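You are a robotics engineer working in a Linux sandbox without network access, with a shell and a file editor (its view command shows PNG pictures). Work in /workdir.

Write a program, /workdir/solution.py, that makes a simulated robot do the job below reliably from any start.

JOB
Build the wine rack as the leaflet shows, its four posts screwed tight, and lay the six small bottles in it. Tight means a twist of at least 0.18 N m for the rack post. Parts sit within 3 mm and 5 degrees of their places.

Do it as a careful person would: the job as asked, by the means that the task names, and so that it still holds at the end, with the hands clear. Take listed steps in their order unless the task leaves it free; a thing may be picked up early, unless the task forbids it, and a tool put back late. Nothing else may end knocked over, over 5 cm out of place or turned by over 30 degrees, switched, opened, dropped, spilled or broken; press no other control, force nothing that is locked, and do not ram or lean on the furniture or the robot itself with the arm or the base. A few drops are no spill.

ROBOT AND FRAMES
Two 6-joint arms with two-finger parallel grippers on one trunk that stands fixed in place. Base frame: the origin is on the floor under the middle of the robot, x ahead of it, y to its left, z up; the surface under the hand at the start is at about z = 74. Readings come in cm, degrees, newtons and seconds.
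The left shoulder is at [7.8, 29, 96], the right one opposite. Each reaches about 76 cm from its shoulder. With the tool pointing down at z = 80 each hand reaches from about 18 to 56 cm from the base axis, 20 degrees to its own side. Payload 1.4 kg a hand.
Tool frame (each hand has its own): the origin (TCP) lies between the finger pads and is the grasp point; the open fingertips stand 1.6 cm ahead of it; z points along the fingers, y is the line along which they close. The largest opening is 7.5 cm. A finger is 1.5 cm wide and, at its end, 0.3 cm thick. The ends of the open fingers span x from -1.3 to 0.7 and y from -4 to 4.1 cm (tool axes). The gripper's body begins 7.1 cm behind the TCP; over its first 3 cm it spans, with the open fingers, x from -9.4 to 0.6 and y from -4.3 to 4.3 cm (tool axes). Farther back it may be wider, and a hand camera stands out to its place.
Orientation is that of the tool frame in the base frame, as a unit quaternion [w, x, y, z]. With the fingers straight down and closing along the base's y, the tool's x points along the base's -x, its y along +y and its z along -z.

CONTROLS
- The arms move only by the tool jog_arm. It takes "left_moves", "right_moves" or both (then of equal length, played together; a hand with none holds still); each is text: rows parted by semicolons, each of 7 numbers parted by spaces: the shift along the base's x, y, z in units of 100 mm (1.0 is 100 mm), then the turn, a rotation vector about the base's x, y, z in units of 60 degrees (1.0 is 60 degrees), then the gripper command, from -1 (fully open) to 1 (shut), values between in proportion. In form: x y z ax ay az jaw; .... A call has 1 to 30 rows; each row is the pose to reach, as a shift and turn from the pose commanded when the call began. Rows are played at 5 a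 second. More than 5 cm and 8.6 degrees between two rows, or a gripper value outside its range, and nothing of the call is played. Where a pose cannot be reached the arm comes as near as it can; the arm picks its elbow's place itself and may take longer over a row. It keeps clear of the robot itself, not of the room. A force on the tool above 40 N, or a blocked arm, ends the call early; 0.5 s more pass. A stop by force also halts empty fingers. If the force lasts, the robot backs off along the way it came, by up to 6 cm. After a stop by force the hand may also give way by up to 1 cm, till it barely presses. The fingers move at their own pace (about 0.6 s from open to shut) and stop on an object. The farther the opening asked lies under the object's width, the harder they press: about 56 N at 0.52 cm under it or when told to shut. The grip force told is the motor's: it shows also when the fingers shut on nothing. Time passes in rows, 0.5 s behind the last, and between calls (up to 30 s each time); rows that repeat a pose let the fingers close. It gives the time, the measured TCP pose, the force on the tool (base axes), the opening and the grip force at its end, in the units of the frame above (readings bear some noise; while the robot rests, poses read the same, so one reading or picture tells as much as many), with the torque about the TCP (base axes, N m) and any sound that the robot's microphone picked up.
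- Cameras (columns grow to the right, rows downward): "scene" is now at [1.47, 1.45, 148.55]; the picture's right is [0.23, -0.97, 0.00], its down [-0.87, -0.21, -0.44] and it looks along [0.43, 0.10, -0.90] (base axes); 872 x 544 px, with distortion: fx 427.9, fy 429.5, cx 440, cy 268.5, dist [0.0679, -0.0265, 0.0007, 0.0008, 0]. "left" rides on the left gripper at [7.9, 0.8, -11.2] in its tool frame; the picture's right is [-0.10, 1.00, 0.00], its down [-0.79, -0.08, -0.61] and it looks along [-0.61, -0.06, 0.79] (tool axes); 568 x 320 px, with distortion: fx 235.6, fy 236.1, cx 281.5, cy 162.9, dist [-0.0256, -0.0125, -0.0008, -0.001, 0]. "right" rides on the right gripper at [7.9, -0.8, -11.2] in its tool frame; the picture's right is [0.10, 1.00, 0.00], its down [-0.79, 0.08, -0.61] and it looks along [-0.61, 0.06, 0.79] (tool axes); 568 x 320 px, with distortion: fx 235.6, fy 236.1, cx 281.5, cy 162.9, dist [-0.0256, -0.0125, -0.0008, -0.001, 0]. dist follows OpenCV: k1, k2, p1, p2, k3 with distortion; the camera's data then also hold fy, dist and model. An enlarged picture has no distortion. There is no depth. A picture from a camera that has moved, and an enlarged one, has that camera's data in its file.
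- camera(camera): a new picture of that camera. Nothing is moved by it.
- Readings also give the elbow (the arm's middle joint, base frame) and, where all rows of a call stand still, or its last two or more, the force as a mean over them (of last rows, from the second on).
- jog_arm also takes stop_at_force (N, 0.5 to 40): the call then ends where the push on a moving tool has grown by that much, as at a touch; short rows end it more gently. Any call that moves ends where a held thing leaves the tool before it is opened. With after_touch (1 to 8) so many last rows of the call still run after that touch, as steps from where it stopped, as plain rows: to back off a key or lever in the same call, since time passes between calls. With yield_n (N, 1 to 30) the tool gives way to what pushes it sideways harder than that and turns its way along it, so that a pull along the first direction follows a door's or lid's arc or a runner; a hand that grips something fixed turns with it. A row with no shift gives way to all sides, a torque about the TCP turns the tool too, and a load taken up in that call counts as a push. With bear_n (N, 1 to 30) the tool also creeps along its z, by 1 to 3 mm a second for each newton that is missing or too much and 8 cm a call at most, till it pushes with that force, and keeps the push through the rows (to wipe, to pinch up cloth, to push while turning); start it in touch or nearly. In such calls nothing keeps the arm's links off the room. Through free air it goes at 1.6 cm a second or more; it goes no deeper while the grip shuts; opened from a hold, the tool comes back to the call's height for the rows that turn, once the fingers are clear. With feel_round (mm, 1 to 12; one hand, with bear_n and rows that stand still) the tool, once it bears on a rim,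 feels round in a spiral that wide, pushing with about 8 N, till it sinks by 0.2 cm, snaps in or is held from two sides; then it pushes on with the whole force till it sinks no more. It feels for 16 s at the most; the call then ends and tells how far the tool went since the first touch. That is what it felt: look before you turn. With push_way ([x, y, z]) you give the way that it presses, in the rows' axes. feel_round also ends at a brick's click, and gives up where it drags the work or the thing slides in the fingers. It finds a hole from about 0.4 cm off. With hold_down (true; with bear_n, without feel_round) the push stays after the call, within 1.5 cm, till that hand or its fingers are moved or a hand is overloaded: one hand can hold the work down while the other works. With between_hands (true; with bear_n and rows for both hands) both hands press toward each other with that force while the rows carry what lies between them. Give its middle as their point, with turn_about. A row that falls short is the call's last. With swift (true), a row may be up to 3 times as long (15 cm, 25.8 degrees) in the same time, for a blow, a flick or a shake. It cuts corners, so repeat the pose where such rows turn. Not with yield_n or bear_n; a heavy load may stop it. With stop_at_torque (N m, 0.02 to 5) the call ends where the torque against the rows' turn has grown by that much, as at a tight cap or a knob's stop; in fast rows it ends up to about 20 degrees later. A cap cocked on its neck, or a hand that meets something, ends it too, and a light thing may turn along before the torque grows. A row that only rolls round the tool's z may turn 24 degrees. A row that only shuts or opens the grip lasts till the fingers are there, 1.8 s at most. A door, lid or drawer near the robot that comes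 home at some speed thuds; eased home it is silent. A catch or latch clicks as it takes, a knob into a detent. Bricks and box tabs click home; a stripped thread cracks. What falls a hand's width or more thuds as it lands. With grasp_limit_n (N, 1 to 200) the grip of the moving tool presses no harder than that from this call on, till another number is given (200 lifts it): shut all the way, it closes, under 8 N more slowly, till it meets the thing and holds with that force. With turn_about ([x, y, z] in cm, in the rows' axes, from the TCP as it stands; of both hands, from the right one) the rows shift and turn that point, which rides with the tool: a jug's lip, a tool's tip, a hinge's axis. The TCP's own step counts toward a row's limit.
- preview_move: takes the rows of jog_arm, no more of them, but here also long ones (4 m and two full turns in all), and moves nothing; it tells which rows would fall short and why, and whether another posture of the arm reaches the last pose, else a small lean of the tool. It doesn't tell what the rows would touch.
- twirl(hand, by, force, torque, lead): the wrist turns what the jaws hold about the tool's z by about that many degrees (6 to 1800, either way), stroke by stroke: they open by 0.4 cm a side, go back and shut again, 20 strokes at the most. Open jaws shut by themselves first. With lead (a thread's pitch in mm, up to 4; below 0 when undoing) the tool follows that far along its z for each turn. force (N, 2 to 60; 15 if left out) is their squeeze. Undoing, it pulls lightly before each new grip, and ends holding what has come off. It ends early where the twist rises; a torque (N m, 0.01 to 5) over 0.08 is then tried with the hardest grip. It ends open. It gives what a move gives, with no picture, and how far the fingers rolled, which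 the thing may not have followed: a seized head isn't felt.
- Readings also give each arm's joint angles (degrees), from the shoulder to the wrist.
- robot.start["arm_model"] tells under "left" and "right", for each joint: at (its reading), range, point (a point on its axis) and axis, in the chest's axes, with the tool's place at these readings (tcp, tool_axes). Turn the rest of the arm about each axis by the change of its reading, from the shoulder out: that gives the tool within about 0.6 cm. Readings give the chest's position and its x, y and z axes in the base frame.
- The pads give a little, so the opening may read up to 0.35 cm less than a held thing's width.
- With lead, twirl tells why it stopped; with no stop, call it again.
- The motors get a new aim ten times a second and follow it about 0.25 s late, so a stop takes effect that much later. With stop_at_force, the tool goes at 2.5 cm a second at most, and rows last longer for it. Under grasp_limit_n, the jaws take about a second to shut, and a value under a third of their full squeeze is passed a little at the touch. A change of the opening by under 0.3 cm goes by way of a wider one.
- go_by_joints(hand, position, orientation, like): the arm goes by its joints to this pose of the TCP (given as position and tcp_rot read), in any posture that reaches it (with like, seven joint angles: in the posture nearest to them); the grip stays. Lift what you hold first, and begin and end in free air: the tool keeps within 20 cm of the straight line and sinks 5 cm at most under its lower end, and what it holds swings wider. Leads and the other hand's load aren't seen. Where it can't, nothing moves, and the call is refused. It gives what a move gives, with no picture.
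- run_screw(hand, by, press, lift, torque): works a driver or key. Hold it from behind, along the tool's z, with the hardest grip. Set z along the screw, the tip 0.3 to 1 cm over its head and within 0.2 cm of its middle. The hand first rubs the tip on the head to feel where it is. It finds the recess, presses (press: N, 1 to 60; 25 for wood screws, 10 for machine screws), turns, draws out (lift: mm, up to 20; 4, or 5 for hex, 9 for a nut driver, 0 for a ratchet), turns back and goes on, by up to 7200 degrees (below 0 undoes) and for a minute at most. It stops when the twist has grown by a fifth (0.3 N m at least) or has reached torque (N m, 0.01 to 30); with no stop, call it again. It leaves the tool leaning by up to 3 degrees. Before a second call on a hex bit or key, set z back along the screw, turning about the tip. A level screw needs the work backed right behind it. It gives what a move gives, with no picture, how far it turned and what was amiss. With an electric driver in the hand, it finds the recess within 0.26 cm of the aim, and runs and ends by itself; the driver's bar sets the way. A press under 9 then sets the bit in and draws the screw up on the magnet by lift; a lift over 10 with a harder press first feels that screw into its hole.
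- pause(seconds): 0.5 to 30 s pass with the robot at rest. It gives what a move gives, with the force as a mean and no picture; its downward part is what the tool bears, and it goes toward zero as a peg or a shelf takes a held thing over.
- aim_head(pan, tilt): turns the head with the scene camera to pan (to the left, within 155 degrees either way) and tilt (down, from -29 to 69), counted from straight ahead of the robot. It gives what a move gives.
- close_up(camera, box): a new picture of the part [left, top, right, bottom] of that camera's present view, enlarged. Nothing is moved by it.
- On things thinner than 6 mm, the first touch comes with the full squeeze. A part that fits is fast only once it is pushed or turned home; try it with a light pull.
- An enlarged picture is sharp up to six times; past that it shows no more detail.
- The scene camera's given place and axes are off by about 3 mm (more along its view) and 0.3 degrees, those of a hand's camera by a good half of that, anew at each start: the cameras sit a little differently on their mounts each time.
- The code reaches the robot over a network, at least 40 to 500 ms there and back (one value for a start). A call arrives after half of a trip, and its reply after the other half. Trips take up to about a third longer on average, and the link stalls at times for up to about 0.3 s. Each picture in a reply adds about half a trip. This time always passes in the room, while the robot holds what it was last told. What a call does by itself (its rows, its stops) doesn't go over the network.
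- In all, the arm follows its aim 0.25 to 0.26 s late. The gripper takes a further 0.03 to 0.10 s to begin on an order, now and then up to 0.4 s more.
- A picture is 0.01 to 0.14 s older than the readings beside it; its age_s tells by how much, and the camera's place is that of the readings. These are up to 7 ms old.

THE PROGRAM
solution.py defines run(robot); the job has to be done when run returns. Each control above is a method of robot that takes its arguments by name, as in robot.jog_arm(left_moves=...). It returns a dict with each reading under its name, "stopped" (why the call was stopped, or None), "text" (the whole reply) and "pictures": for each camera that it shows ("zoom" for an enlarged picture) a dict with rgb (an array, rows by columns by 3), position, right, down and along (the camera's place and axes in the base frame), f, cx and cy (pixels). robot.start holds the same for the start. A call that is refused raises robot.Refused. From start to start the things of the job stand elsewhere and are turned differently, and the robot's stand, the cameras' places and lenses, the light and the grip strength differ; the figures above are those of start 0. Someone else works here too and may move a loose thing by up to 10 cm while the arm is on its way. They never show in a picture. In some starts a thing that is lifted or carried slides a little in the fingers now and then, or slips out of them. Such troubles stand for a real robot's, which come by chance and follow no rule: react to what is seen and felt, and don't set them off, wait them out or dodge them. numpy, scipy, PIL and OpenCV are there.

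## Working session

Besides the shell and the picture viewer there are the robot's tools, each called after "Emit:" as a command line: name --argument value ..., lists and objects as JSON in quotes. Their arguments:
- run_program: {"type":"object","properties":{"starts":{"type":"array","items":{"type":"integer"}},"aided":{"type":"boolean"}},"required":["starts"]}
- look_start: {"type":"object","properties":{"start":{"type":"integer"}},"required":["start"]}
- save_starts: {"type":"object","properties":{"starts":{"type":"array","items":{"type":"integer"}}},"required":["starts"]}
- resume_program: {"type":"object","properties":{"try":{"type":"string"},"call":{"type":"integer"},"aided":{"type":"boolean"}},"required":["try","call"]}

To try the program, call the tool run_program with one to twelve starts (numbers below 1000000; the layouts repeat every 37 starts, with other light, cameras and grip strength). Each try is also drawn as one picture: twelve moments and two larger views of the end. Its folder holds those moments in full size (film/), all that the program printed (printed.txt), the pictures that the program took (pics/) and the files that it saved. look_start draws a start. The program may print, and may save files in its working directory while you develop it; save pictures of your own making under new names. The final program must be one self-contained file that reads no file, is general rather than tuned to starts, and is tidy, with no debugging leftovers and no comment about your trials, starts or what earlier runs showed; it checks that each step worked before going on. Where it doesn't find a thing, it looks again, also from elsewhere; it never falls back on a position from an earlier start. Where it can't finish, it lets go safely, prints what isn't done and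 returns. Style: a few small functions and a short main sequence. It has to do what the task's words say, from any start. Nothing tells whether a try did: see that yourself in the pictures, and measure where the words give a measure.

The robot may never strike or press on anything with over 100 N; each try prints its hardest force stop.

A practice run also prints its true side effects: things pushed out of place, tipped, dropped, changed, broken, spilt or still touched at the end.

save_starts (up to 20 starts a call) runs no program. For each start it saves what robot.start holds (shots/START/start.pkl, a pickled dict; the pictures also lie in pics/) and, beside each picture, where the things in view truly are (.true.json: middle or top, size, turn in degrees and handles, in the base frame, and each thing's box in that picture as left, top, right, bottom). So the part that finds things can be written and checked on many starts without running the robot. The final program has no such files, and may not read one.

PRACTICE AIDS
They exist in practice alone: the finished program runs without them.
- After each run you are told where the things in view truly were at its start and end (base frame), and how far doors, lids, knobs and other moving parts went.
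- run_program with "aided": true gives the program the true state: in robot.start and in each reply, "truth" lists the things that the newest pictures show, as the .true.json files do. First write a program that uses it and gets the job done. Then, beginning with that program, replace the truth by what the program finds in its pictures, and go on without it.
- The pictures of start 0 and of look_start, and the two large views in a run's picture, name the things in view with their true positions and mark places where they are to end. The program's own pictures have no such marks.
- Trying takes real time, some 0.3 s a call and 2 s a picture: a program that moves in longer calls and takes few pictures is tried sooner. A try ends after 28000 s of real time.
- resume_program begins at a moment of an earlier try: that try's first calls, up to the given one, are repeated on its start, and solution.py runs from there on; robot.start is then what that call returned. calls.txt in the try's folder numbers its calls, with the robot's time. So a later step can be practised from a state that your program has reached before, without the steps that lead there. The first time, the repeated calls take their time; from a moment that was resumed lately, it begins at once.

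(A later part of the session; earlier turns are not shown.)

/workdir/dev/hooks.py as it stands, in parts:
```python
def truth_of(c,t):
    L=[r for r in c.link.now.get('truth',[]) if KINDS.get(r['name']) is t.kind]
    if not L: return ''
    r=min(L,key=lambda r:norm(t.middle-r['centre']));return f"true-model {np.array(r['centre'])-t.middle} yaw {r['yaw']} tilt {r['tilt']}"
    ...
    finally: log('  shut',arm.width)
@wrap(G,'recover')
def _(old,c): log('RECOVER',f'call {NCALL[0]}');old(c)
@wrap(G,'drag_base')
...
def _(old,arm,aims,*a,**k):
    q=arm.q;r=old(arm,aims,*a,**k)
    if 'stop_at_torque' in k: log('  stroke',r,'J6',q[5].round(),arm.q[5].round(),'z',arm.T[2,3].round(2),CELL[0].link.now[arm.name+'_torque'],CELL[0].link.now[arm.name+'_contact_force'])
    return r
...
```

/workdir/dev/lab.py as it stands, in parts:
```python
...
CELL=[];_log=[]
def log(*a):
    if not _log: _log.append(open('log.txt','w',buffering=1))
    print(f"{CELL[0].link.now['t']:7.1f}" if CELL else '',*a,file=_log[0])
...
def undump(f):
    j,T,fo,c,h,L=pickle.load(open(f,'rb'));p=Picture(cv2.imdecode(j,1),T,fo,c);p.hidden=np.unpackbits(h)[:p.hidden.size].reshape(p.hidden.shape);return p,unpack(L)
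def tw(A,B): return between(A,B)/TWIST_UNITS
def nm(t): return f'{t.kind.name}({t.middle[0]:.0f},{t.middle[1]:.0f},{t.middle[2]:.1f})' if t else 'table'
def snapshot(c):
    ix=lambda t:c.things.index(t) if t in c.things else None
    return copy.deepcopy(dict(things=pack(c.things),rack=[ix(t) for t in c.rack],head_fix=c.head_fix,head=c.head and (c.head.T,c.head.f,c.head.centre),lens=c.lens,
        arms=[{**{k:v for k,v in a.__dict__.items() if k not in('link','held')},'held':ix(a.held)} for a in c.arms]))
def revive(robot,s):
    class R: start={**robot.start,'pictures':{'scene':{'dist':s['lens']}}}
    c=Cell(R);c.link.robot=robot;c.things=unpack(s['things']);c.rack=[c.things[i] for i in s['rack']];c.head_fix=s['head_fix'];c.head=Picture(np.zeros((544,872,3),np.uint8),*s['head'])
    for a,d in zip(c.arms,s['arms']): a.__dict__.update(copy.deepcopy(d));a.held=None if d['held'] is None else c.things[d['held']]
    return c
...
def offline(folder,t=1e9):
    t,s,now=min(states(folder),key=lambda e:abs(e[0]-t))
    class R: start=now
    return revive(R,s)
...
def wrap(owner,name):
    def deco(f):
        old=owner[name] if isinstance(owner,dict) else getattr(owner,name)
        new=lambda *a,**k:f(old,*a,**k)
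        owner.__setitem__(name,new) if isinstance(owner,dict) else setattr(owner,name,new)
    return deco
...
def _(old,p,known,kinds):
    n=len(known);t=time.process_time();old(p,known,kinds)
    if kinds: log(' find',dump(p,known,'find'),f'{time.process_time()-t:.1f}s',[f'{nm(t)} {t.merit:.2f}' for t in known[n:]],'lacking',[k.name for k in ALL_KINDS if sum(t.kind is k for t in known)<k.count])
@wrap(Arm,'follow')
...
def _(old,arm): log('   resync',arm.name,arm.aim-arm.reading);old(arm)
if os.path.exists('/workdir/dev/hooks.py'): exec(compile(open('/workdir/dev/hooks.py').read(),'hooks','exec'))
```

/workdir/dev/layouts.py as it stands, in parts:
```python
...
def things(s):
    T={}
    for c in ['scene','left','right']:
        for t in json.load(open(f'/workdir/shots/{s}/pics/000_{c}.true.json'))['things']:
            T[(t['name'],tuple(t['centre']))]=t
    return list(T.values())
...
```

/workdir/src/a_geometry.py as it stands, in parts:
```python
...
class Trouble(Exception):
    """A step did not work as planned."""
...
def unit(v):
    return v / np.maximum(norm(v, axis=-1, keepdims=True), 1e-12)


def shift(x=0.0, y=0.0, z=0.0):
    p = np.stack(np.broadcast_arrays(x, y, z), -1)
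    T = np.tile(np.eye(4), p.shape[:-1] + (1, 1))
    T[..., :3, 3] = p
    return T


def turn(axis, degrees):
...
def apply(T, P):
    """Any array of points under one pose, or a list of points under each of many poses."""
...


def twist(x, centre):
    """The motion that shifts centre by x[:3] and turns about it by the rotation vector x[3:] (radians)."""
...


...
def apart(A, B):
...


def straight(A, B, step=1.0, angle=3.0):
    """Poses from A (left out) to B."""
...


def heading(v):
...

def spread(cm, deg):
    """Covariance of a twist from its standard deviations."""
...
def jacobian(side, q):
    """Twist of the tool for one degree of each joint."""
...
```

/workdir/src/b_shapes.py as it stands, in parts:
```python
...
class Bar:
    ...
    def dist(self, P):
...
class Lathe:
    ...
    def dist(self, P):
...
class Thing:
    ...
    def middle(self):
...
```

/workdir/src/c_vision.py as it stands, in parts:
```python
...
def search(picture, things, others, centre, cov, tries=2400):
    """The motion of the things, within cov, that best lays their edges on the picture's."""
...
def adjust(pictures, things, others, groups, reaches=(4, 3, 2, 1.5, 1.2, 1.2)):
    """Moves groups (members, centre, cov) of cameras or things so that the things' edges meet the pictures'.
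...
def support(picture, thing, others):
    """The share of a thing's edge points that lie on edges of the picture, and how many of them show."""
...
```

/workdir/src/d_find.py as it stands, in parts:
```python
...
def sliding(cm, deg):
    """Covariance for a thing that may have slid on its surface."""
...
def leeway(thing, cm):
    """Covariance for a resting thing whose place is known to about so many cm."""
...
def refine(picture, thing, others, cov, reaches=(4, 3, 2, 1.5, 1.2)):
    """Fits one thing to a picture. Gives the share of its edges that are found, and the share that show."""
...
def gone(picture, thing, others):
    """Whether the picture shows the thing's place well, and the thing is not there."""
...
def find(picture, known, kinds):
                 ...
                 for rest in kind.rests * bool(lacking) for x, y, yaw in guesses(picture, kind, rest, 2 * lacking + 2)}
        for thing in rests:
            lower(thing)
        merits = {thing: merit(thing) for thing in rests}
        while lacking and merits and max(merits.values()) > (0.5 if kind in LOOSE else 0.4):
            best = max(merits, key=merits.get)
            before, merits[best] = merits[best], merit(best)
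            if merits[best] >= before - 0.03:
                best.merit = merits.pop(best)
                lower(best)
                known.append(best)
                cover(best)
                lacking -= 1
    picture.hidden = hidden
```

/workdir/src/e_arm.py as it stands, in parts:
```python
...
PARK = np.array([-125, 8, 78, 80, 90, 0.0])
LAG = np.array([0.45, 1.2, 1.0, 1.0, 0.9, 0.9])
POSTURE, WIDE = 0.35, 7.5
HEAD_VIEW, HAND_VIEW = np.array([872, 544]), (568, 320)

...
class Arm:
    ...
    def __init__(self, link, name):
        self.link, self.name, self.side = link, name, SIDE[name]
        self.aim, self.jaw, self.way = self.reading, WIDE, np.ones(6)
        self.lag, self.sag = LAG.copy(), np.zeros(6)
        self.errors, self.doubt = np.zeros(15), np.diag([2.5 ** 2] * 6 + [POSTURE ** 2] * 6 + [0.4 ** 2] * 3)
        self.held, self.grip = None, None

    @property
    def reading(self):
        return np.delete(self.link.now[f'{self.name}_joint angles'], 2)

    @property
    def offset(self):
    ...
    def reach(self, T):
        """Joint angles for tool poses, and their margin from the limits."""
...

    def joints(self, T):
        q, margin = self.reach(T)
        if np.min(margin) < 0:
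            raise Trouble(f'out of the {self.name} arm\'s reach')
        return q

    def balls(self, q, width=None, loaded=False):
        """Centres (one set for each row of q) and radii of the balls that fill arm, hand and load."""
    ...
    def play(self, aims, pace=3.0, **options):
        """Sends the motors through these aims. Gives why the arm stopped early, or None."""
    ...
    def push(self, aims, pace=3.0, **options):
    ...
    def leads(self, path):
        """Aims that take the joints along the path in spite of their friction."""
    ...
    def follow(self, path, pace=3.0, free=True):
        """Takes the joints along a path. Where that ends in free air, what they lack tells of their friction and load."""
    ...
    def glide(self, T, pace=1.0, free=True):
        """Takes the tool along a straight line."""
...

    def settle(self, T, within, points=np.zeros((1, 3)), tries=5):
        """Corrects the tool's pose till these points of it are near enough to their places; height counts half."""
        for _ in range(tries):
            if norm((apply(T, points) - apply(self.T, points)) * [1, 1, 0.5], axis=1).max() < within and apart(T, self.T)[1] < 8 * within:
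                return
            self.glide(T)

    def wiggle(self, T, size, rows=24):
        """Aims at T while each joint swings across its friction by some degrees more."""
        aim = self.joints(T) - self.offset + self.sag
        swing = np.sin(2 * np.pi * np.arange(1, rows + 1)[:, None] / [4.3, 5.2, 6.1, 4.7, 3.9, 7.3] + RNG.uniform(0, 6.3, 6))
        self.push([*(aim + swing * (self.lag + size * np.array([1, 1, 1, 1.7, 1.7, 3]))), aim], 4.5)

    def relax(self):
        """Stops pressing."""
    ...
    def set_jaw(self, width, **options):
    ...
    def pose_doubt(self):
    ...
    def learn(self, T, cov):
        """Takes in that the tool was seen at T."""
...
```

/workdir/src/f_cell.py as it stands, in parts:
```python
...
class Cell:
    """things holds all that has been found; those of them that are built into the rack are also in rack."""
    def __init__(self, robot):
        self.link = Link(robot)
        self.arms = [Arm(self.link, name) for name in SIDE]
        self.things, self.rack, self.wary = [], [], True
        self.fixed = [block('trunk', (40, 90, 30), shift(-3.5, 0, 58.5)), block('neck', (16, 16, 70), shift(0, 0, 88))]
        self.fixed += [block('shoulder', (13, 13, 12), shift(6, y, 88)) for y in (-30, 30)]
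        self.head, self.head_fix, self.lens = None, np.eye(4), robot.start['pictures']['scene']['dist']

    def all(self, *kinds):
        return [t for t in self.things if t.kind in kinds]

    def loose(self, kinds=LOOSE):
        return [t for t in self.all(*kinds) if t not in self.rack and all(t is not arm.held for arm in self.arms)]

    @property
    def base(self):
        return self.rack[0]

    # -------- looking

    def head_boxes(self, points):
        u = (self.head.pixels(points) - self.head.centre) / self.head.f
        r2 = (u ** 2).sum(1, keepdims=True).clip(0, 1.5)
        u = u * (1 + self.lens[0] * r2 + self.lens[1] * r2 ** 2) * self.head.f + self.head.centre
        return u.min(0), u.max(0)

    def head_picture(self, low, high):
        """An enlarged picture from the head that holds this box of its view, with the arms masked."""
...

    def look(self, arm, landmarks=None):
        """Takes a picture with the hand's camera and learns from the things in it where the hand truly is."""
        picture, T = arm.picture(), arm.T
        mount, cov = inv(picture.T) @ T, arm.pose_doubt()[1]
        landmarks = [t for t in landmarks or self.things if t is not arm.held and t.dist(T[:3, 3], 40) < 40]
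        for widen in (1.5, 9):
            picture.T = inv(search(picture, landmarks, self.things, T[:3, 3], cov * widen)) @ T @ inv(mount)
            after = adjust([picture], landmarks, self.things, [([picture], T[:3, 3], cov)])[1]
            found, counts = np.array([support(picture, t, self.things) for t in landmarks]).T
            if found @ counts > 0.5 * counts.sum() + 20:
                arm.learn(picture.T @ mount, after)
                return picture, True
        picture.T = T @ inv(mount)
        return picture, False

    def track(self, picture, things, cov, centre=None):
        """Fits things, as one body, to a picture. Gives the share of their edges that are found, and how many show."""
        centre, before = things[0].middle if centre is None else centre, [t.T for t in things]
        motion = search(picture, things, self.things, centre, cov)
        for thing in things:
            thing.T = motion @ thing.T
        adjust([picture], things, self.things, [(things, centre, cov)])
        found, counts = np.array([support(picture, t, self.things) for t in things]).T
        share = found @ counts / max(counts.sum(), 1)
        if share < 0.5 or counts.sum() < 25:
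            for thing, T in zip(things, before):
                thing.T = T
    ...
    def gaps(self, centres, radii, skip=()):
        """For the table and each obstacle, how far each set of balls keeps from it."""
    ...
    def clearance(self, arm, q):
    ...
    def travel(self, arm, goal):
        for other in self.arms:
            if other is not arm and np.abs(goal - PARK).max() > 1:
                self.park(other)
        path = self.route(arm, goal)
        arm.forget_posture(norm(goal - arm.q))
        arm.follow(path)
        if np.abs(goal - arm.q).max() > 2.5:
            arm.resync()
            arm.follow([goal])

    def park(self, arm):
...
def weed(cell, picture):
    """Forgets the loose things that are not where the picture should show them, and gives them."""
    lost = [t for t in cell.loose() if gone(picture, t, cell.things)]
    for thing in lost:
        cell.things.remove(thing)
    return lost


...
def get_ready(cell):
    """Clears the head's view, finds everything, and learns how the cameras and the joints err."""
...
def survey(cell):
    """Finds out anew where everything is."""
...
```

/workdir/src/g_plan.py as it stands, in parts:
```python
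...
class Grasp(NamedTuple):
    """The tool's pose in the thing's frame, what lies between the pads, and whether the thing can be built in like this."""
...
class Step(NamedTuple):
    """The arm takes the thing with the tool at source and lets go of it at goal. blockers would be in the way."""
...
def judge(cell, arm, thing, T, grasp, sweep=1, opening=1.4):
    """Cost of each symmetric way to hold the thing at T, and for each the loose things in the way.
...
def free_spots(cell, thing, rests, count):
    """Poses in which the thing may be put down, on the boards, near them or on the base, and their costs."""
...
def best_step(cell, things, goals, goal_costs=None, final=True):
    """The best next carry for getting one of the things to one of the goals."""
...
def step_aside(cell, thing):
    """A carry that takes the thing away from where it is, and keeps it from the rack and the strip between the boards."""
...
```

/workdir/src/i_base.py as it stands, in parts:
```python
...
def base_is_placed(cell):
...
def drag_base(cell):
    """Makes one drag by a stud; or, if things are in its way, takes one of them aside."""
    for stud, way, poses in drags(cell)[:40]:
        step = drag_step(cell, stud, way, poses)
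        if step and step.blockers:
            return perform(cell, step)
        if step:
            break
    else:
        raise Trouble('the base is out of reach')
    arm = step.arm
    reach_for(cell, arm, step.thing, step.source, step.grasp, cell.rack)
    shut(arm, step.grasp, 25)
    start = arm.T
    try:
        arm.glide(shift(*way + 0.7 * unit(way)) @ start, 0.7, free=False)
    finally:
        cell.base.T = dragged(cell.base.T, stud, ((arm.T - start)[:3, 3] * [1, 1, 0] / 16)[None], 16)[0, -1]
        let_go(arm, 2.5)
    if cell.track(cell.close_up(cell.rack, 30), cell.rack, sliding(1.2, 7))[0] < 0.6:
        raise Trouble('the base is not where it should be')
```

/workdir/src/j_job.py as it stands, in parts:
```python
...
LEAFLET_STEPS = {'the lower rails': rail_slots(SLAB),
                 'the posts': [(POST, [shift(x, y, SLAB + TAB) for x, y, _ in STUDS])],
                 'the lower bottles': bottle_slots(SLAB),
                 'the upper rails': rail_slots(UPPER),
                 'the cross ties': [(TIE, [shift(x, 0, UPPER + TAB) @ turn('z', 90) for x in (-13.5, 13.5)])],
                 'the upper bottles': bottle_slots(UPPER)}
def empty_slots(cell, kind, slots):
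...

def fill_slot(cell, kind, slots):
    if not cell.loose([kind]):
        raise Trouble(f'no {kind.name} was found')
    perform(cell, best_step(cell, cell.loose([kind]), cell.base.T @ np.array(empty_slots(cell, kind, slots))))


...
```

```bash
cd /workdir; python3 - <<'EOF'
def sub(f,a,b):
    s=open(f).read();assert s.count(a)==1,(f,a,s.count(a));open(f,'w').write(s.replace(a,b))
f='src/e_arm.py'
sub(f,"POSTURE, WIDE = 0.35, 7.5","POSTURE, WIDE = 0.4, 7.5")
sub(f,"LAG = np.array([0.45, 1.2, 1.0, 1.0, 0.9, 0.9])","LAG = np.array([0.45, 1.3, 1.0, 1.0, 0.9, 0.9])")
sub(f,"""        self.errors, self.doubt = np.zeros(15), np.diag([2.5 ** 2] * 6 + [POSTURE ** 2] * 6 + [0.4 ** 2] * 3)
        self.held, self.grip = None, None
""","""        self.held, self.grip = None, None
        # The hand starts turned by some degrees from its reading, but only some millimetres beside it.
        causes = np.eye(15)
        causes[12:, :6] = -jacobian(self.side, self.reading)[:3]
        causes *= [0.7, 0.8, 0.8, 3.5, 2, 2.5, *[POSTURE] * 6, 0.5, 0.6, 0.4]
        self.errors, self.doubt = np.zeros(15), causes @ causes.T
""")
sub(f,"""    def joints(self, T):
        q, margin = self.reach(T)
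        if np.min(margin) < 0:
            raise Trouble(f'out of the {self.name} arm\\'s reach')
        return q
""","""    def nearest(self, T):
        \"\"\"Like reach, but where a pose is just out of reach the tool leans a little.\"\"\"
        poses = T.reshape(-1, 4, 4)
        ahead = shift(*poses[:, :3, 3].T) @ turn('z', -self.side * self.reach(poses)[0][:, 0])
        q, margin = self.reach(ahead @ turn('y', LEANS[:, None]) @ inv(ahead) @ poses)
        best = (margin.clip(max=0.5) - 0.1 * np.abs(LEANS[:, None])).argmax(0), np.arange(len(poses))
        return q[best].reshape(*T.shape[:-2], 6), margin[best]

    def joints(self, T):
        q, margin = self.nearest(T)
        if margin.min() < -0.5:
            raise Trouble(f'out of the {self.name} arm\\'s reach')
        return q
""")
sub(f,"HEAD_VIEW, HAND_VIEW =","LEANS = np.linspace(-10, 10, 21)\nHEAD_VIEW, HAND_VIEW =")
sub(f,"""    def settle(self, T, within, points=np.zeros((1, 3)), tries=5):
        \"\"\"Corrects the tool's pose till these points of it are near enough to their places; height counts half.\"\"\"
        for _ in range(tries):
            if norm((apply(T, points) - apply(self.T, points)) * [1, 1, 0.5], axis=1).max() < within and apart(T, self.T)[1] < 8 * within:
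                return
            self.glide(T)
""","""    def withdraw(self, T):
        \"\"\"Takes the tool along a straight line, as far as it reaches.\"\"\"
        q, margin = self.nearest(straight(self.T, T))
        self.follow(q[:max(1, np.cumprod(margin > -2).sum())], 3.5)

    def settle(self, T, within, tries=3):
        \"\"\"Corrects the tool's pose till it is near enough; height counts half.\"\"\"
        for _ in range(tries):
            if norm((T - self.T)[:3, 3] * [1, 1, 0.5]) < within and apart(T, self.T)[1] < 8 * within:
                return
            self.glide(T)
""")
sub(f,"def wiggle(self, T, size, rows=24):","def wiggle(self, T, size, rows=16):")
sub(f,"""    @property
    def parked(self):""","""    @property
    def torque(self):
        return self.link.now[f'{self.name}_torque']

    @property
    def parked(self):""")

f='src/f_cell.py'
sub(f,"""        picture, T = arm.picture(), arm.T
        mount, cov = inv(picture.T) @ T, arm.pose_doubt()[1]
        landmarks = [t for t in landmarks or self.things if t is not arm.held and t.dist(T[:3, 3], 40) < 40]
        for widen in (1.5, 9):
            picture.T = inv(search(picture, landmarks, self.things, T[:3, 3], cov * widen)) @ T @ inv(mount)
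            after = adjust([picture], landmarks, self.things, [([picture], T[:3, 3], cov)])[1]
            found, counts = np.array([support(picture, t, self.things) for t in landmarks]).T
            if found @ counts > 0.5 * counts.sum() + 20:
                arm.learn(picture.T @ mount, after)
                return picture, True
        picture.T = T @ inv(mount)
        return picture, False
""","""        picture, T = arm.picture(), arm.T
        riders = {rider: inv(T) @ rider.T for rider in (picture, arm.held) if rider}
        landmarks = [t for t in self.things if t is not arm.held and t.dist(T[:3, 3], 40) < 40]
        doubt, fits = arm.pose_doubt()[1], []

        def ride(tool):
            for rider, mount in riders.items():
                rider.T = tool @ mount

        for cov in (1.5 * doubt, 3 * doubt + spread(0.8, 1.2), 3 * doubt + spread(0.8, 1.2)):
            ride(inv(search(picture, landmarks, self.things, T[:3, 3], cov)) @ T)
            after = adjust([picture], landmarks, self.things, [(riders, T[:3, 3], cov)])[1]
            found, counts = np.array([(0, 0)] + [support(picture, t, self.things) for t in landmarks]).T
            fits.append(((found @ counts - 20) / max(1, counts.sum()), picture.T @ inv(riders[picture]), after))
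            ride(T)
            if fits[-1][0] > 0.68:
                break
        share, seen, after = max(fits, key=lambda fit: fit[0])
        if share > 0.5:
            arm.learn(seen, after)
            ride(seen)
            arm.carry()
        return picture, share > 0.5
""")
sub(f,"def look(self, arm, landmarks=None):","def look(self, arm):")
sub(f,"if np.abs(goal - arm.q).max() > 2.5:","if np.abs(goal - arm.q).max() > 3.5:")
sub(f,"""    \"\"\"things holds all that has been found; those of them that are built into the rack are also in rack.\"\"\"""",
"""    \"\"\"things holds all that has been found; those that are built in are also in rack, and posts not yet tight also in slack.\"\"\"""")
sub(f,"self.things, self.rack, self.wary = [], [], True","self.things, self.rack, self.slack, self.wary = [], [], [], True")
sub(f,"""    # -------- looking
""","""    def release(self, thing):
        \"\"\"Counts the thing as loose again.\"\"\"
        self.rack, self.slack = ([t for t in things if t is not thing] for things in (self.rack, self.slack))

    # -------- looking
""")
sub(f,"""    lost = [t for t in cell.loose() if gone(picture, t, cell.things)]
    for thing in lost:
        cell.things.remove(thing)
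""","""    lost = [t for t in cell.loose() + cell.slack if gone(picture, t, cell.things)]
    for thing in lost:
        cell.release(thing)
        cell.things.remove(thing)
""")
sub('src/d_find.py',"""                best.merit = merits.pop(best)
""","""                del merits[best]
""")
EOF
cat > src/h_handle.py <<'EOF'


# ---------------------------------------------------------------- taking things and putting them down

def sight(cell, arm, body, cov):
    """Looks with the hand's camera and makes sure of where these things, one body, are."""
    picture, _ = cell.look(arm)
    if cell.track(picture, body, cov)[0] < 0.5:
        raise Trouble(f'the {body[0].kind.name} is not where it was')
    return picture


def reach_for(cell, step, body):
    """Brings the open fingers round the step's thing (a part of body), looking at it again and again on the way."""
    arm, tool = step.arm, step.source @ step.grasp.G
    hold, openings = inv(body[0].T) @ tool, (3.0, 2.4, 1.9, 1.4)
    costs = [judge(cell, arm, step.thing, step.source, step.grasp, opening=opening)[0][0] + 0.25 * k for k, opening in enumerate(openings)]
    q, margin = arm.reach(shift(z=np.array([12.0, 8, 4, 0])) @ tool @ shift(z=-APPROACH))
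    arm.set_jaw(step.grasp.width + openings[np.argmin(costs)])
    cell.travel(arm, q[np.argmax(np.minimum(margin / 2, cell.clearance(arm, q)).clip(max=1.5))])
    picture, _ = cell.look(arm)
    if cell.wary and weed(cell, picture):
        raise Trouble('something has been moved')
    cell.track(picture, body, leeway(body[0], 0.5))
    cell.travel(arm, arm.joints(body[0].T @ hold @ shift(z=-APPROACH)))
    sight(cell, arm, body, leeway(body[0], 0.5))
    arm.glide(body[0].T @ hold @ shift(z=-0.55 * APPROACH))
    sight(cell, arm, body, leeway(body[0], 0.25))
    arm.glide(body[0].T @ hold @ shift(z=-0.4 * APPROACH))
    arm.settle(body[0].T @ hold @ shift(z=-0.4 * APPROACH), 0.3)
    arm.glide(body[0].T @ hold)
    arm.settle(body[0].T @ hold, 0.2)


def shut(arm, grasp, force):
    arm.set_jaw(0, grasp_limit_n=force)
    if abs(arm.width - grasp.width) > 0.4:
        arm.push([arm.aim] * 5)
    if abs(arm.width - grasp.width) > 0.4:
        arm.set_jaw(grasp.width + 2)
        raise Trouble('the fingers did not close on it')


def squared(kind, grip):
    """The thing's pose in the hand once the pads have centred it and turned it to fit."""
    across = unit(np.cross(grip[:3, 2], [0, 1, 0]))
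    side = np.cross(across, grip[:3, 2]) if kind.round else grip[:3, 1]
    grip = twist(np.r_[0, 0, 0, np.cross(side * np.sign(side[1]), [0, 1, 0])], np.zeros(3)) @ grip
    return shift(y=-grip[1, 3]) @ grip


def see_grip(cell, arm, picture, doubt=1.0):
    """Sees how the held thing sits in the fingers; it may have slid or turned between the pads. False if it is not made out."""
    axes = np.kron(np.eye(2), arm.T[:3, :3])
    slight, slid = spread([0.15, 0.15, 0.15], [0.5, doubt, 0.5]), spread([0.9, 0.15, 0.9], [0.7, 9, 0.7])
    tries, before = [], arm.held.T
    for cov, handicap in ((slight, 0), (slid, 0.06), (slid, 0.06)):
        arm.held.T = before
        tries.append((cell.track(picture, [arm.held], axes @ cov @ axes.T, arm.T[:3, 3])[0] - handicap, arm.held.T))
        if tries[-1][0] > 0.78:
            break
    share, arm.held.T = max(tries, key=lambda pair: pair[0])
    arm.grip = inv(arm.T) @ arm.held.T
    return share > 0.45


def check_grip(cell, arm, picture, doubt=1.0):
    if not see_grip(cell, arm, picture, doubt):
        raise Trouble(f'the {arm.held.kind.name} does not sit in the fingers as it should')


def pick(cell, step):
    arm, thing, planned = step.arm, step.thing, inv(step.thing.T) @ step.source
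    reach_for(cell, step, [thing])
    shut(arm, step.grasp, 200)
    arm.held, arm.grip = thing, squared(thing.kind, inv(arm.T) @ thing.T @ planned)
    arm.withdraw(shift(z=LIFT) @ arm.T)
    check_grip(cell, arm, cell.look(arm)[0], 2)


def let_go(arm, opening=1.5):
    arm.relax()
    arm.held = None
    arm.set_jaw(max(arm.jaw, arm.width + opening * (arm.jaw == 0)))
    arm.withdraw(arm.T @ shift(z=-APPROACH))


def carry(cell, arm, goal, height=LIFT):
    cell.travel(arm, arm.joints(shift(z=height) @ goal @ inv(arm.grip)))


def set_down(cell, arm, goal):
    thing = arm.held
    carry(cell, arm, goal)
    see_grip(cell, arm, cell.look(arm)[0])
    for height in (2, 0.8):
        arm.glide(shift(z=height) @ goal @ inv(arm.grip))
    arm.glide(shift(z=-0.35) @ goal @ inv(arm.grip), 0.5, free=False)
    thing.T = shift(*(thing.T - goal)[:2, 3]) @ goal
    let_go(arm, 2)
    sight(cell, arm, [thing], leeway(thing, 0.7))


def put_away(cell, arm):
    """Puts what the hand holds on the nearest free spot."""
    thing, grasp = arm.held, Grasp(inv(arm.grip), arm.width, 0)
    spots, costs = free_spots(cell, thing, thing.kind.rests[:1 + thing.kind.round], 300)
    for spot in spots[np.argsort(costs)]:
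        ways = judge(cell, arm, thing, spot, grasp)[0]
        if ways.min() < BLOCKED / 2:
            return set_down(cell, arm, spot @ thing.kind.symmetries[ways.argmin()])
    raise Trouble(f'no room to put the {thing.kind.name} down')


def leave_here(cell, arm):
    """Lowers what the hand holds till it meets something, and lets go."""
    q, margin = arm.nearest(shift(z=-np.arange(0, 40, 0.5)) @ arm.T)
    arm.follow(q[:1 + np.cumprod((margin > 0) & (cell.clearance(arm, q) > -0.3))[1:].sum()], free=False)
    let_go(arm)


# ---------------------------------------------------------------- building things in

class Fitting:
    """The thing that an arm holds, and its place in the base's frame."""

    def __init__(self, cell, arm, place):
        self.cell, self.arm, self.thing, self.place = cell, arm, arm.held, place
        self.aside = np.eye(4)

    def tool(self, height):
        return shift(z=height) @ self.cell.base.T @ self.place @ self.aside @ inv(self.arm.grip)

    def off(self, place):
        """How far the thing's ends are from a place, in the base's axes."""
        ends = self.thing.kind.ends
        return apply(inv(self.cell.base.T) @ self.thing.T, ends) - apply(place, ends)

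    @property
    def miss(self):
        return self.off(self.place)

    def watch(self, doubt=1.0):
        check_grip(self.cell, self.arm, sight(self.cell, self.arm, self.cell.rack, sliding(0.3, 0.7)), doubt)

    def arrive(self, height):
        """Brings the thing over its place, and makes sure that the hand has room there with the grip as it now is."""
        cell, arm = self.cell, self.arm
        carry(cell, arm, cell.base.T @ self.place, max(LIFT, height + 3))
        self.watch()
        centres, radii = arm.balls(arm.joints(self.tool(0)))
        if min(cell.gaps(centres, radii, [self.thing]).values()) < -0.5:
            raise Trouble(f'the {self.thing.kind.name} has slid in the fingers')

    def hover(self, height, within):
        """Comes down in steps. As they all go one way the joints' friction stays the same, and each can make up for the last one's error."""
        for attempt in range(3):
            self.arm.glide(self.tool(height + 1.9))
            if attempt == 0:
                self.watch()
            for above in (1.2, 0.6, 0):
                self.arm.glide(self.tool(height + above))
            if norm(self.off(self.place @ self.aside)[:2 - (self.thing.kind is POST), :2], axis=1).max() < within * (1 + attempt / 3):
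                return

    def thread(self, pin, seat):
        """Puts the thing's holes over pins that reach so high above its place, till it is no higher than seat."""
        self.arrive(pin)
        for attempt in range(12):
            self.hover(pin + 0.3, 0.12)
            self.arm.glide(self.tool(pin - 1), 0.5, free=False)
            for size in (None, 0.3, 0.6, 0.8):
                self.watch(2)
                highest = self.miss[:, 2].max()
                if highest < seat and np.abs(self.miss[0, :2]).max() < 0.35:
                    return
                if highest > pin - 0.3 or size == 0.8 or np.abs(self.miss[:, :2]).max() > 0.6:
                    break
                if size:
                    self.arm.wiggle(self.tool(seat - 1.3), size)
                else:
                    self.arm.glide(self.tool(seat - 1), 0.6, free=False)
            self.arm.withdraw(shift(z=pin + 1.5 - self.miss[:, 2].min()) @ self.arm.T)
            x, y, yaw = RNG.normal(size=3) * min(0.025 * attempt, 0.1)
            self.aside = shift(x, y) @ turn('z', 3 * yaw)
        raise Trouble(f'the {self.thing.kind.name} does not go on')

    def lay(self):
        """Lays a bottle into the notches."""
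        self.arrive(0)
        for attempt in range(6):
            self.hover(0.4, 0.2)
            self.arm.glide(self.tool(-0.3), 0.5, free=False)
            self.watch(2)
            if np.abs(self.miss[:, 1]).max() < 0.15 + 0.02 * attempt and np.abs(self.miss).max() < 0.45:
                return
        raise Trouble('the bottle does not lie well')

    def finish(self):
        """Lets go, and sees that the thing sits in its place."""
        cell, thing = self.cell, self.thing
        let_go(self.arm)
        picture = sight(cell, self.arm, cell.rack, sliding(0.3, 0.7))
        if cell.track(picture, [thing], spread(0.25, 1))[0] < 0.5 or np.abs(self.miss).max() > 0.4:
            raise Trouble(f'the {thing.kind.name} does not sit in its place')
        thing.T = cell.base.T @ self.place
        if thing.kind is BOTTLE:
            axes = np.kron(np.eye(2), thing.T[:3, :3])
            cell.track(picture, [thing], axes @ spread([0.03, 0.03, 0.3], 0.1) @ axes.T)
            if np.abs(self.miss[:, 1]).max() > 0.27:
                raise Trouble('the bottle lies too far in or out')
        cell.rack.append(thing)


# ---------------------------------------------------------------- screwing the posts

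SQUEEZE, TIGHT, LONGEST_STROKE = 40, 0.33, 165


def stroke_ends(cell, arm, post, grasp):
    """The angles about the post, counted from its x, between which the hand is free to turn."""
    free = judge(cell, arm, post, post.T, grasp, opening=2.4)[0] < BLOCKED / 2
    up, down = (15 * np.argmin(np.r_[way[:12], False]) for way in (free[1:], free[:0:-1]))
    if up + down < 45:
        raise Trouble('no room to turn the post')
    up = min(up, max(LONGEST_STROKE - down, (LONGEST_STROKE + up - down) / 2))
    return up, -min(down, LONGEST_STROKE - up)


def screw(cell, arm, post, grasp):
    """Turns a post, which the fingers are round, stroke by stroke till it withstands a firm twist."""
    top, bottom = stroke_ends(cell, arm, post, grasp)

    def angle():
        return heading((inv(post.T) @ arm.T @ inv(grasp.G))[:3, 0])

    def arc(by, tool, height):
        turns = turn('z', np.linspace(0, by, 2 + int(abs(by) / 7.5))[1:])
        return arm.nearest(post.T @ shift(z=height) @ turns @ inv(post.T) @ tool)[0]

    for stroke in range(1900 // int(top - bottom)):
        shut(arm, grasp, SQUEEZE)
        if stroke:
            arm.push(arm.leads(arc(-TRIAL, arm.T, 0)[[0, -1, -1, -1]]))
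            if arm.torque[2] > TIGHT:
                return let_go(arm, 2.4)
        if angle() > bottom + 5:
            arm.play(arm.leads(arc(bottom - angle(), arm.T, -0.15)), stop_at_torque=0.3)
        arm.held = None
        arm.set_jaw(grasp.width + 2.4)
        arm.follow(arc(top - angle(), post.T @ turn('z', angle()) @ grasp.G, 0.1))
        if stroke % 4 == 0:
            sight(cell, arm, cell.rack, sliding(0.3, 0.7))
        arm.settle(shift(z=0.1) @ post.T @ turn('z', top) @ grasp.G, 0.2)
    raise Trouble('the post does not get tight')


def tighten(cell, arm, post, grasp):
    """Screws the post, and sees that it has gone all the way down."""
    screw(cell, arm, post, grasp)
    seen = Thing(POST, post.T)
    picture = sight(cell, arm, cell.rack, sliding(0.3, 0.7))
    refine(picture, seen, [t for t in cell.things if t is not post], spread(0.2, 1))
    if seen.middle[2] - post.middle[2] > 0.3:
        raise Trouble('the post is not screwed down')
    cell.slack.remove(post)


def tighten_again(cell, post):
    grasp = GRASPS[POST][0]
    costs = [judge(cell, arm, post, post.T, grasp, 7)[0] for arm in cell.arms]
    arm, way = np.unravel_index(np.argmin(costs), np.shape(costs))
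    if costs[arm][way] > BLOCKED / 2:
        raise Trouble('the post is out of reach')
    post.T = post.T @ POST.symmetries[way]
    reach_for(cell, Step(0, cell.arms[arm], post, grasp, post.T, post.T, True, []), cell.rack)
    tighten(cell, cell.arms[arm], post, grasp)


# ---------------------------------------------------------------- one carry

def build_in(cell, step, place):
    fitting, thing = Fitting(cell, step.arm, place), step.thing
    if thing.kind is POST:
        fitting.thread(STUD_TOP - SLAB - TAB, 0.72)
        step.arm.held, thing.T = None, cell.base.T @ place
        cell.rack.append(thing)
        cell.slack.append(thing)
        return tighten(cell, step.arm, thing, step.grasp)
    if thing.kind is BOTTLE:
        fitting.lay()
    else:
        fitting.thread((STUD_TOP if place[2, 3] < STUD_TOP else SLAB + TAB + POST.size[2]) - place[2, 3], 0.5)
    fitting.finish()


def perform(cell, step):
    """Makes one carry; or, if things are in its way, takes one of them aside."""
    for _ in range(3):
        if step.blockers:
            step = step_aside(cell, step.blockers[0])
    if step.blockers:
        raise Trouble(f'too much is in the way of the {step.thing.kind.name}')
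    place = inv(cell.base.T) @ step.goal
    pick(cell, step)
    if step.final:
        build_in(cell, step, place)
    else:
        set_down(cell, step.arm, step.goal)
EOF
sed -i 's/^SQUEEZE, TIGHT, LONGEST_STROKE = 40, 0.33, 165/SQUEEZE, TRIAL, TIGHT, LONGEST_STROKE = 40, 12, 0.33, 165/' src/h_handle.py
sed -i 's/reach_for(cell, arm, step.thing, step.source, step.grasp, cell.rack)/reach_for(cell, step, cell.rack)/' src/i_base.py
python3 - <<'EOF'
s=open('/workdir/src/j_job.py').read()
s=s[:s.index('def fill_slot')]+'''def to_do(cell):
    """The steps of the leaflet that are not done, each with a kind of thing and the slots still empty for it."""
    steps = [(name, kind, empty_slots(cell, kind, slots)) for name, groups in LEAFLET_STEPS.items() for kind, slots in groups]
    return [(name, kind, slots) for name, kind, slots in steps if slots or kind is POST and cell.slack]


def work(cell):
    """Does the next thing that has to be done."""
    if len(cell.rack) == 1:
        if not base_is_placed(cell):
            return drag_base(cell)
        cell.base.T = cell.base.T @ BASE.symmetries[int(cell.base.T[0, 1] < 0)]
    if cell.slack:
        return tighten_again(cell, cell.slack[0])
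    _, kind, slots = to_do(cell)[0]
    if not cell.loose([kind]):
        raise Trouble(f'no {kind.name} was found')
    perform(cell, best_step(cell, cell.loose([kind]), cell.base.T @ np.array(slots)))


def free_hand(cell, arm, urgent):
    """Leaves the hand empty and clear of everything."""
    if arm.held and arm.width < 0.4:
        cell.things.remove(arm.held)
        arm.held = None
    if arm.held and urgent:
        leave_here(cell, arm)
    elif arm.held:
        if cell.clearance(arm, arm.q) < 2:
            arm.withdraw(shift(z=LIFT) @ arm.T)
        put_away(cell, arm)
    elif not arm.parked and cell.clearance(arm, arm.q) < 1.5:
        let_go(arm)


def persist(cell):
    """Works till all is done. After a trouble, everything is put down and looked for anew."""
    troubles, built = [], 0
    for _ in range(150):
        try:
            if troubles and troubles[-1]:
                for arm in cell.arms:
                    free_hand(cell, arm, troubles[-4:] == [True] * 4)
                survey(cell)
            if not to_do(cell):
                return
            cell.wary = not any(troubles[-1:])
            work(cell)
            troubles.append(False)
        except (Trouble, ValueError) as trouble:
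            print(f'trouble: {trouble}')
            troubles.append(True)
        if len(cell.rack) - len(cell.slack) > built:
            troubles, built = troubles[-1:], len(cell.rack) - len(cell.slack)
        if sum(troubles) > 10:
            return


def clear_away(cell):
    for arm, urgent in itertools.product(cell.arms, (False, True)):
        try:
            free_hand(cell, arm, urgent)
            cell.park(arm)
        except Trouble as trouble:
            print(f'trouble: {trouble}')


def run(robot):
    cell = Cell(robot)
    try:
        get_ready(cell)
    except Trouble as trouble:
        return print(f'{trouble}; nothing is done')
    persist(cell)
    clear_away(cell)
    left = dict.fromkeys(name for name, _, _ in to_do(cell))
    print(f'not done: {", ".join(left)}' if left else 'done')
'''
open('/workdir/src/j_job.py','w').write(s)
EOF
python3 - <<'EOF'
def sub(f,a,b):
    s=open(f).read();assert s.count(a)==1,(f,a,s.count(a));open(f,'w').write(s.replace(a,b))
f='/workdir/dev/lab.py'
sub(f,"[f'{nm(t)} {t.merit:.2f}' for t in known[n:]]","[f'{nm(t)} {support(p,t,known)[0]:.2f}' for t in known[n:]]")
sub(f,"rack=[ix(t) for t in c.rack],","rack=[ix(t) for t in c.rack],slack=[ix(t) for t in c.slack],")
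sub(f,"c.head_fix=s['head_fix'];","c.slack=[c.things[i] for i in s.get('slack',[])];c.head_fix=s['head_fix'];")
f='/workdir/dev/hooks.py'
sub(f,"""@wrap(G,'recover')
def _(old,c): log('RECOVER',f'call {NCALL[0]}');old(c)""","""@wrap(G,'survey')
def _(old,c): log('SURVEY',f'call {NCALL[0]}');old(c)
@wrap(G,'work')
def _(old,c):
    try: old(c)
    except ValueError: log('CRASH',traceback.format_exc());raise
@wrap(G,'tighten')
def _(old,c,arm,post,g):
    try: old(c,arm,post,g)
    finally: log('FINISH',nm(post),truth_of(c,post),'| base',truth_of(c,c.base))
@wrap(G,'refine')
def _(old,p,t,*a,**k):
    T=t.T;r=old(p,t,*a,**k)
    if sys._getframe(2).f_code.co_name=='tighten': log(' post seen',tw(T,t.T),r)
    return r
@wrap(Fitting,'hover')
def _(old,f,*a):
    n=NCALL[0];old(f,*a);log(' hover',NCALL[0]-n,f.miss.ravel())""")
sub(f,"""    if 'stop_at_torque' in k: log('  stroke',r,'J6',q[5].round(),arm.q[5].round(),'z',arm.T[2,3].round(2),CELL[0].link.now[arm.name+'_torque'],CELL[0].link.now[arm.name+'_contact_force'])""",
"""    if 'stop_at_torque' in k or len(aims)==4 and sys._getframe(3).f_code.co_name=='screw':
        log('  stroke' if k else '  trial',(r or '')[11:50],'J6',q[5].round(1),arm.q[5].round(1),'z',arm.T[2,3].round(2),'w',arm.width,arm.torque,CELL[0].link.now[arm.name+'_contact_force'],truth_of(CELL[0],CELL[0].slack[0])[-20:].replace('yaw','Y'))""")
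EOF
cat > solution.py <<'EOF'
import sys;sys.path.insert(0,'/workdir/dev')
import lab
from lab import *
class Enough(Exception): pass
@wrap(lab.G,'screw')
def _(old,c,arm,post,grasp):
    old(c,arm,post,grasp)
    T=arm.T@shift(z=APPROACH)
    for force in (40,56):
        top=stroke_ends(c,arm,post,grasp)[0];T=shift(z=.1)@post.T@turn('z',top)@grasp.G
        arm.set_jaw(5);arm.glide(T);arm.settle(T,.2);shut(arm,grasp,force);T=arm.T;j=arm.q[5];out=[]
        for a in range(3,31,3):
            q=arm.joints(post.T@turn('z',-a)@inv(post.T)@T);arm.play(arm.leads([q])*2);out.append((a,float(abs(arm.q[5]-j).round(1)),arm.torque[2],arm.width))
        log('PROBE',force,c.link.now[arm.name+'_finger_force'],out,truth_of(c,post))
        arm.set_jaw(5)
    let_go(arm)
    if len(c.all(POST))-len(c.loose([POST]))>=1: raise Enough
def run(robot):
    try: lab.run(robot)
    except Enough: pass
    except Exception: print(traceback.format_exc());log(traceback.format_exc())
EOF
cat > dev/t15.py <<'EOF'
import sys;sys.path.insert(0,'/workdir/dev')
from lab import *
c=offline('019_start0',1287.4);arm=c.arms[1]
print(arm.nearest(shift(z=5)@arm.T),arm.reach(shift(z=5)@arm.T),arm.nearest(straight(arm.T,shift(z=9)@arm.T))[1])
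p,th=undump(glob.glob('/workdir/runs/019_start0/d/267_*')[0]);arm.picture=lambda:p
os.chdir('/tmp');t=time.time();print(c.look(arm)[1],time.time()-t);print(open('/tmp/log.txt').read());print([n for n,_,_ in to_do(c)])
post=c.all(POST)[0]
for post in c.all(POST):
    for a in c.arms:
        try: print(nm(post),a.name,stroke_ends(c,a,post,GRASPS[POST][0]))
        except Trouble as e: print(e)
EOF
python3 dev/t15.py
```

```text
(array([ 40.82,  55.43,  24.45,  81.66,  67.79, -50.69]), array([1.8])) (array([ 40.82,  61.1 ,  13.76,  89.68,  67.79, -50.69]), np.float64(-7.818419772546235)) [7.02 3.94 0.76 0.69 0.51 3.45 3.04 2.53 1.91 1.19]
True 1.5932235717773438
 1287.5  look r 1 ok moved [-0.98 -0.94 -0.49 -1.11 -1.01 -1.39] off [ 0.99 -1.33  1.21  4.99  3.44  1.48] [ 1.55 -0.18 -1.58] sup 0.63 564

['the upper rails', 'the upper rails', 'the cross ties', 'the upper bottles']
no room to turn the post
post(37,-11,82.3) right (np.int64(15), np.int64(-60))
no room to turn the post
no room to turn the post
post(35,16,82.3) left (np.float64(82.5), np.float64(-82.5))
no room to turn the post
no room to turn the post
no room to turn the post
```

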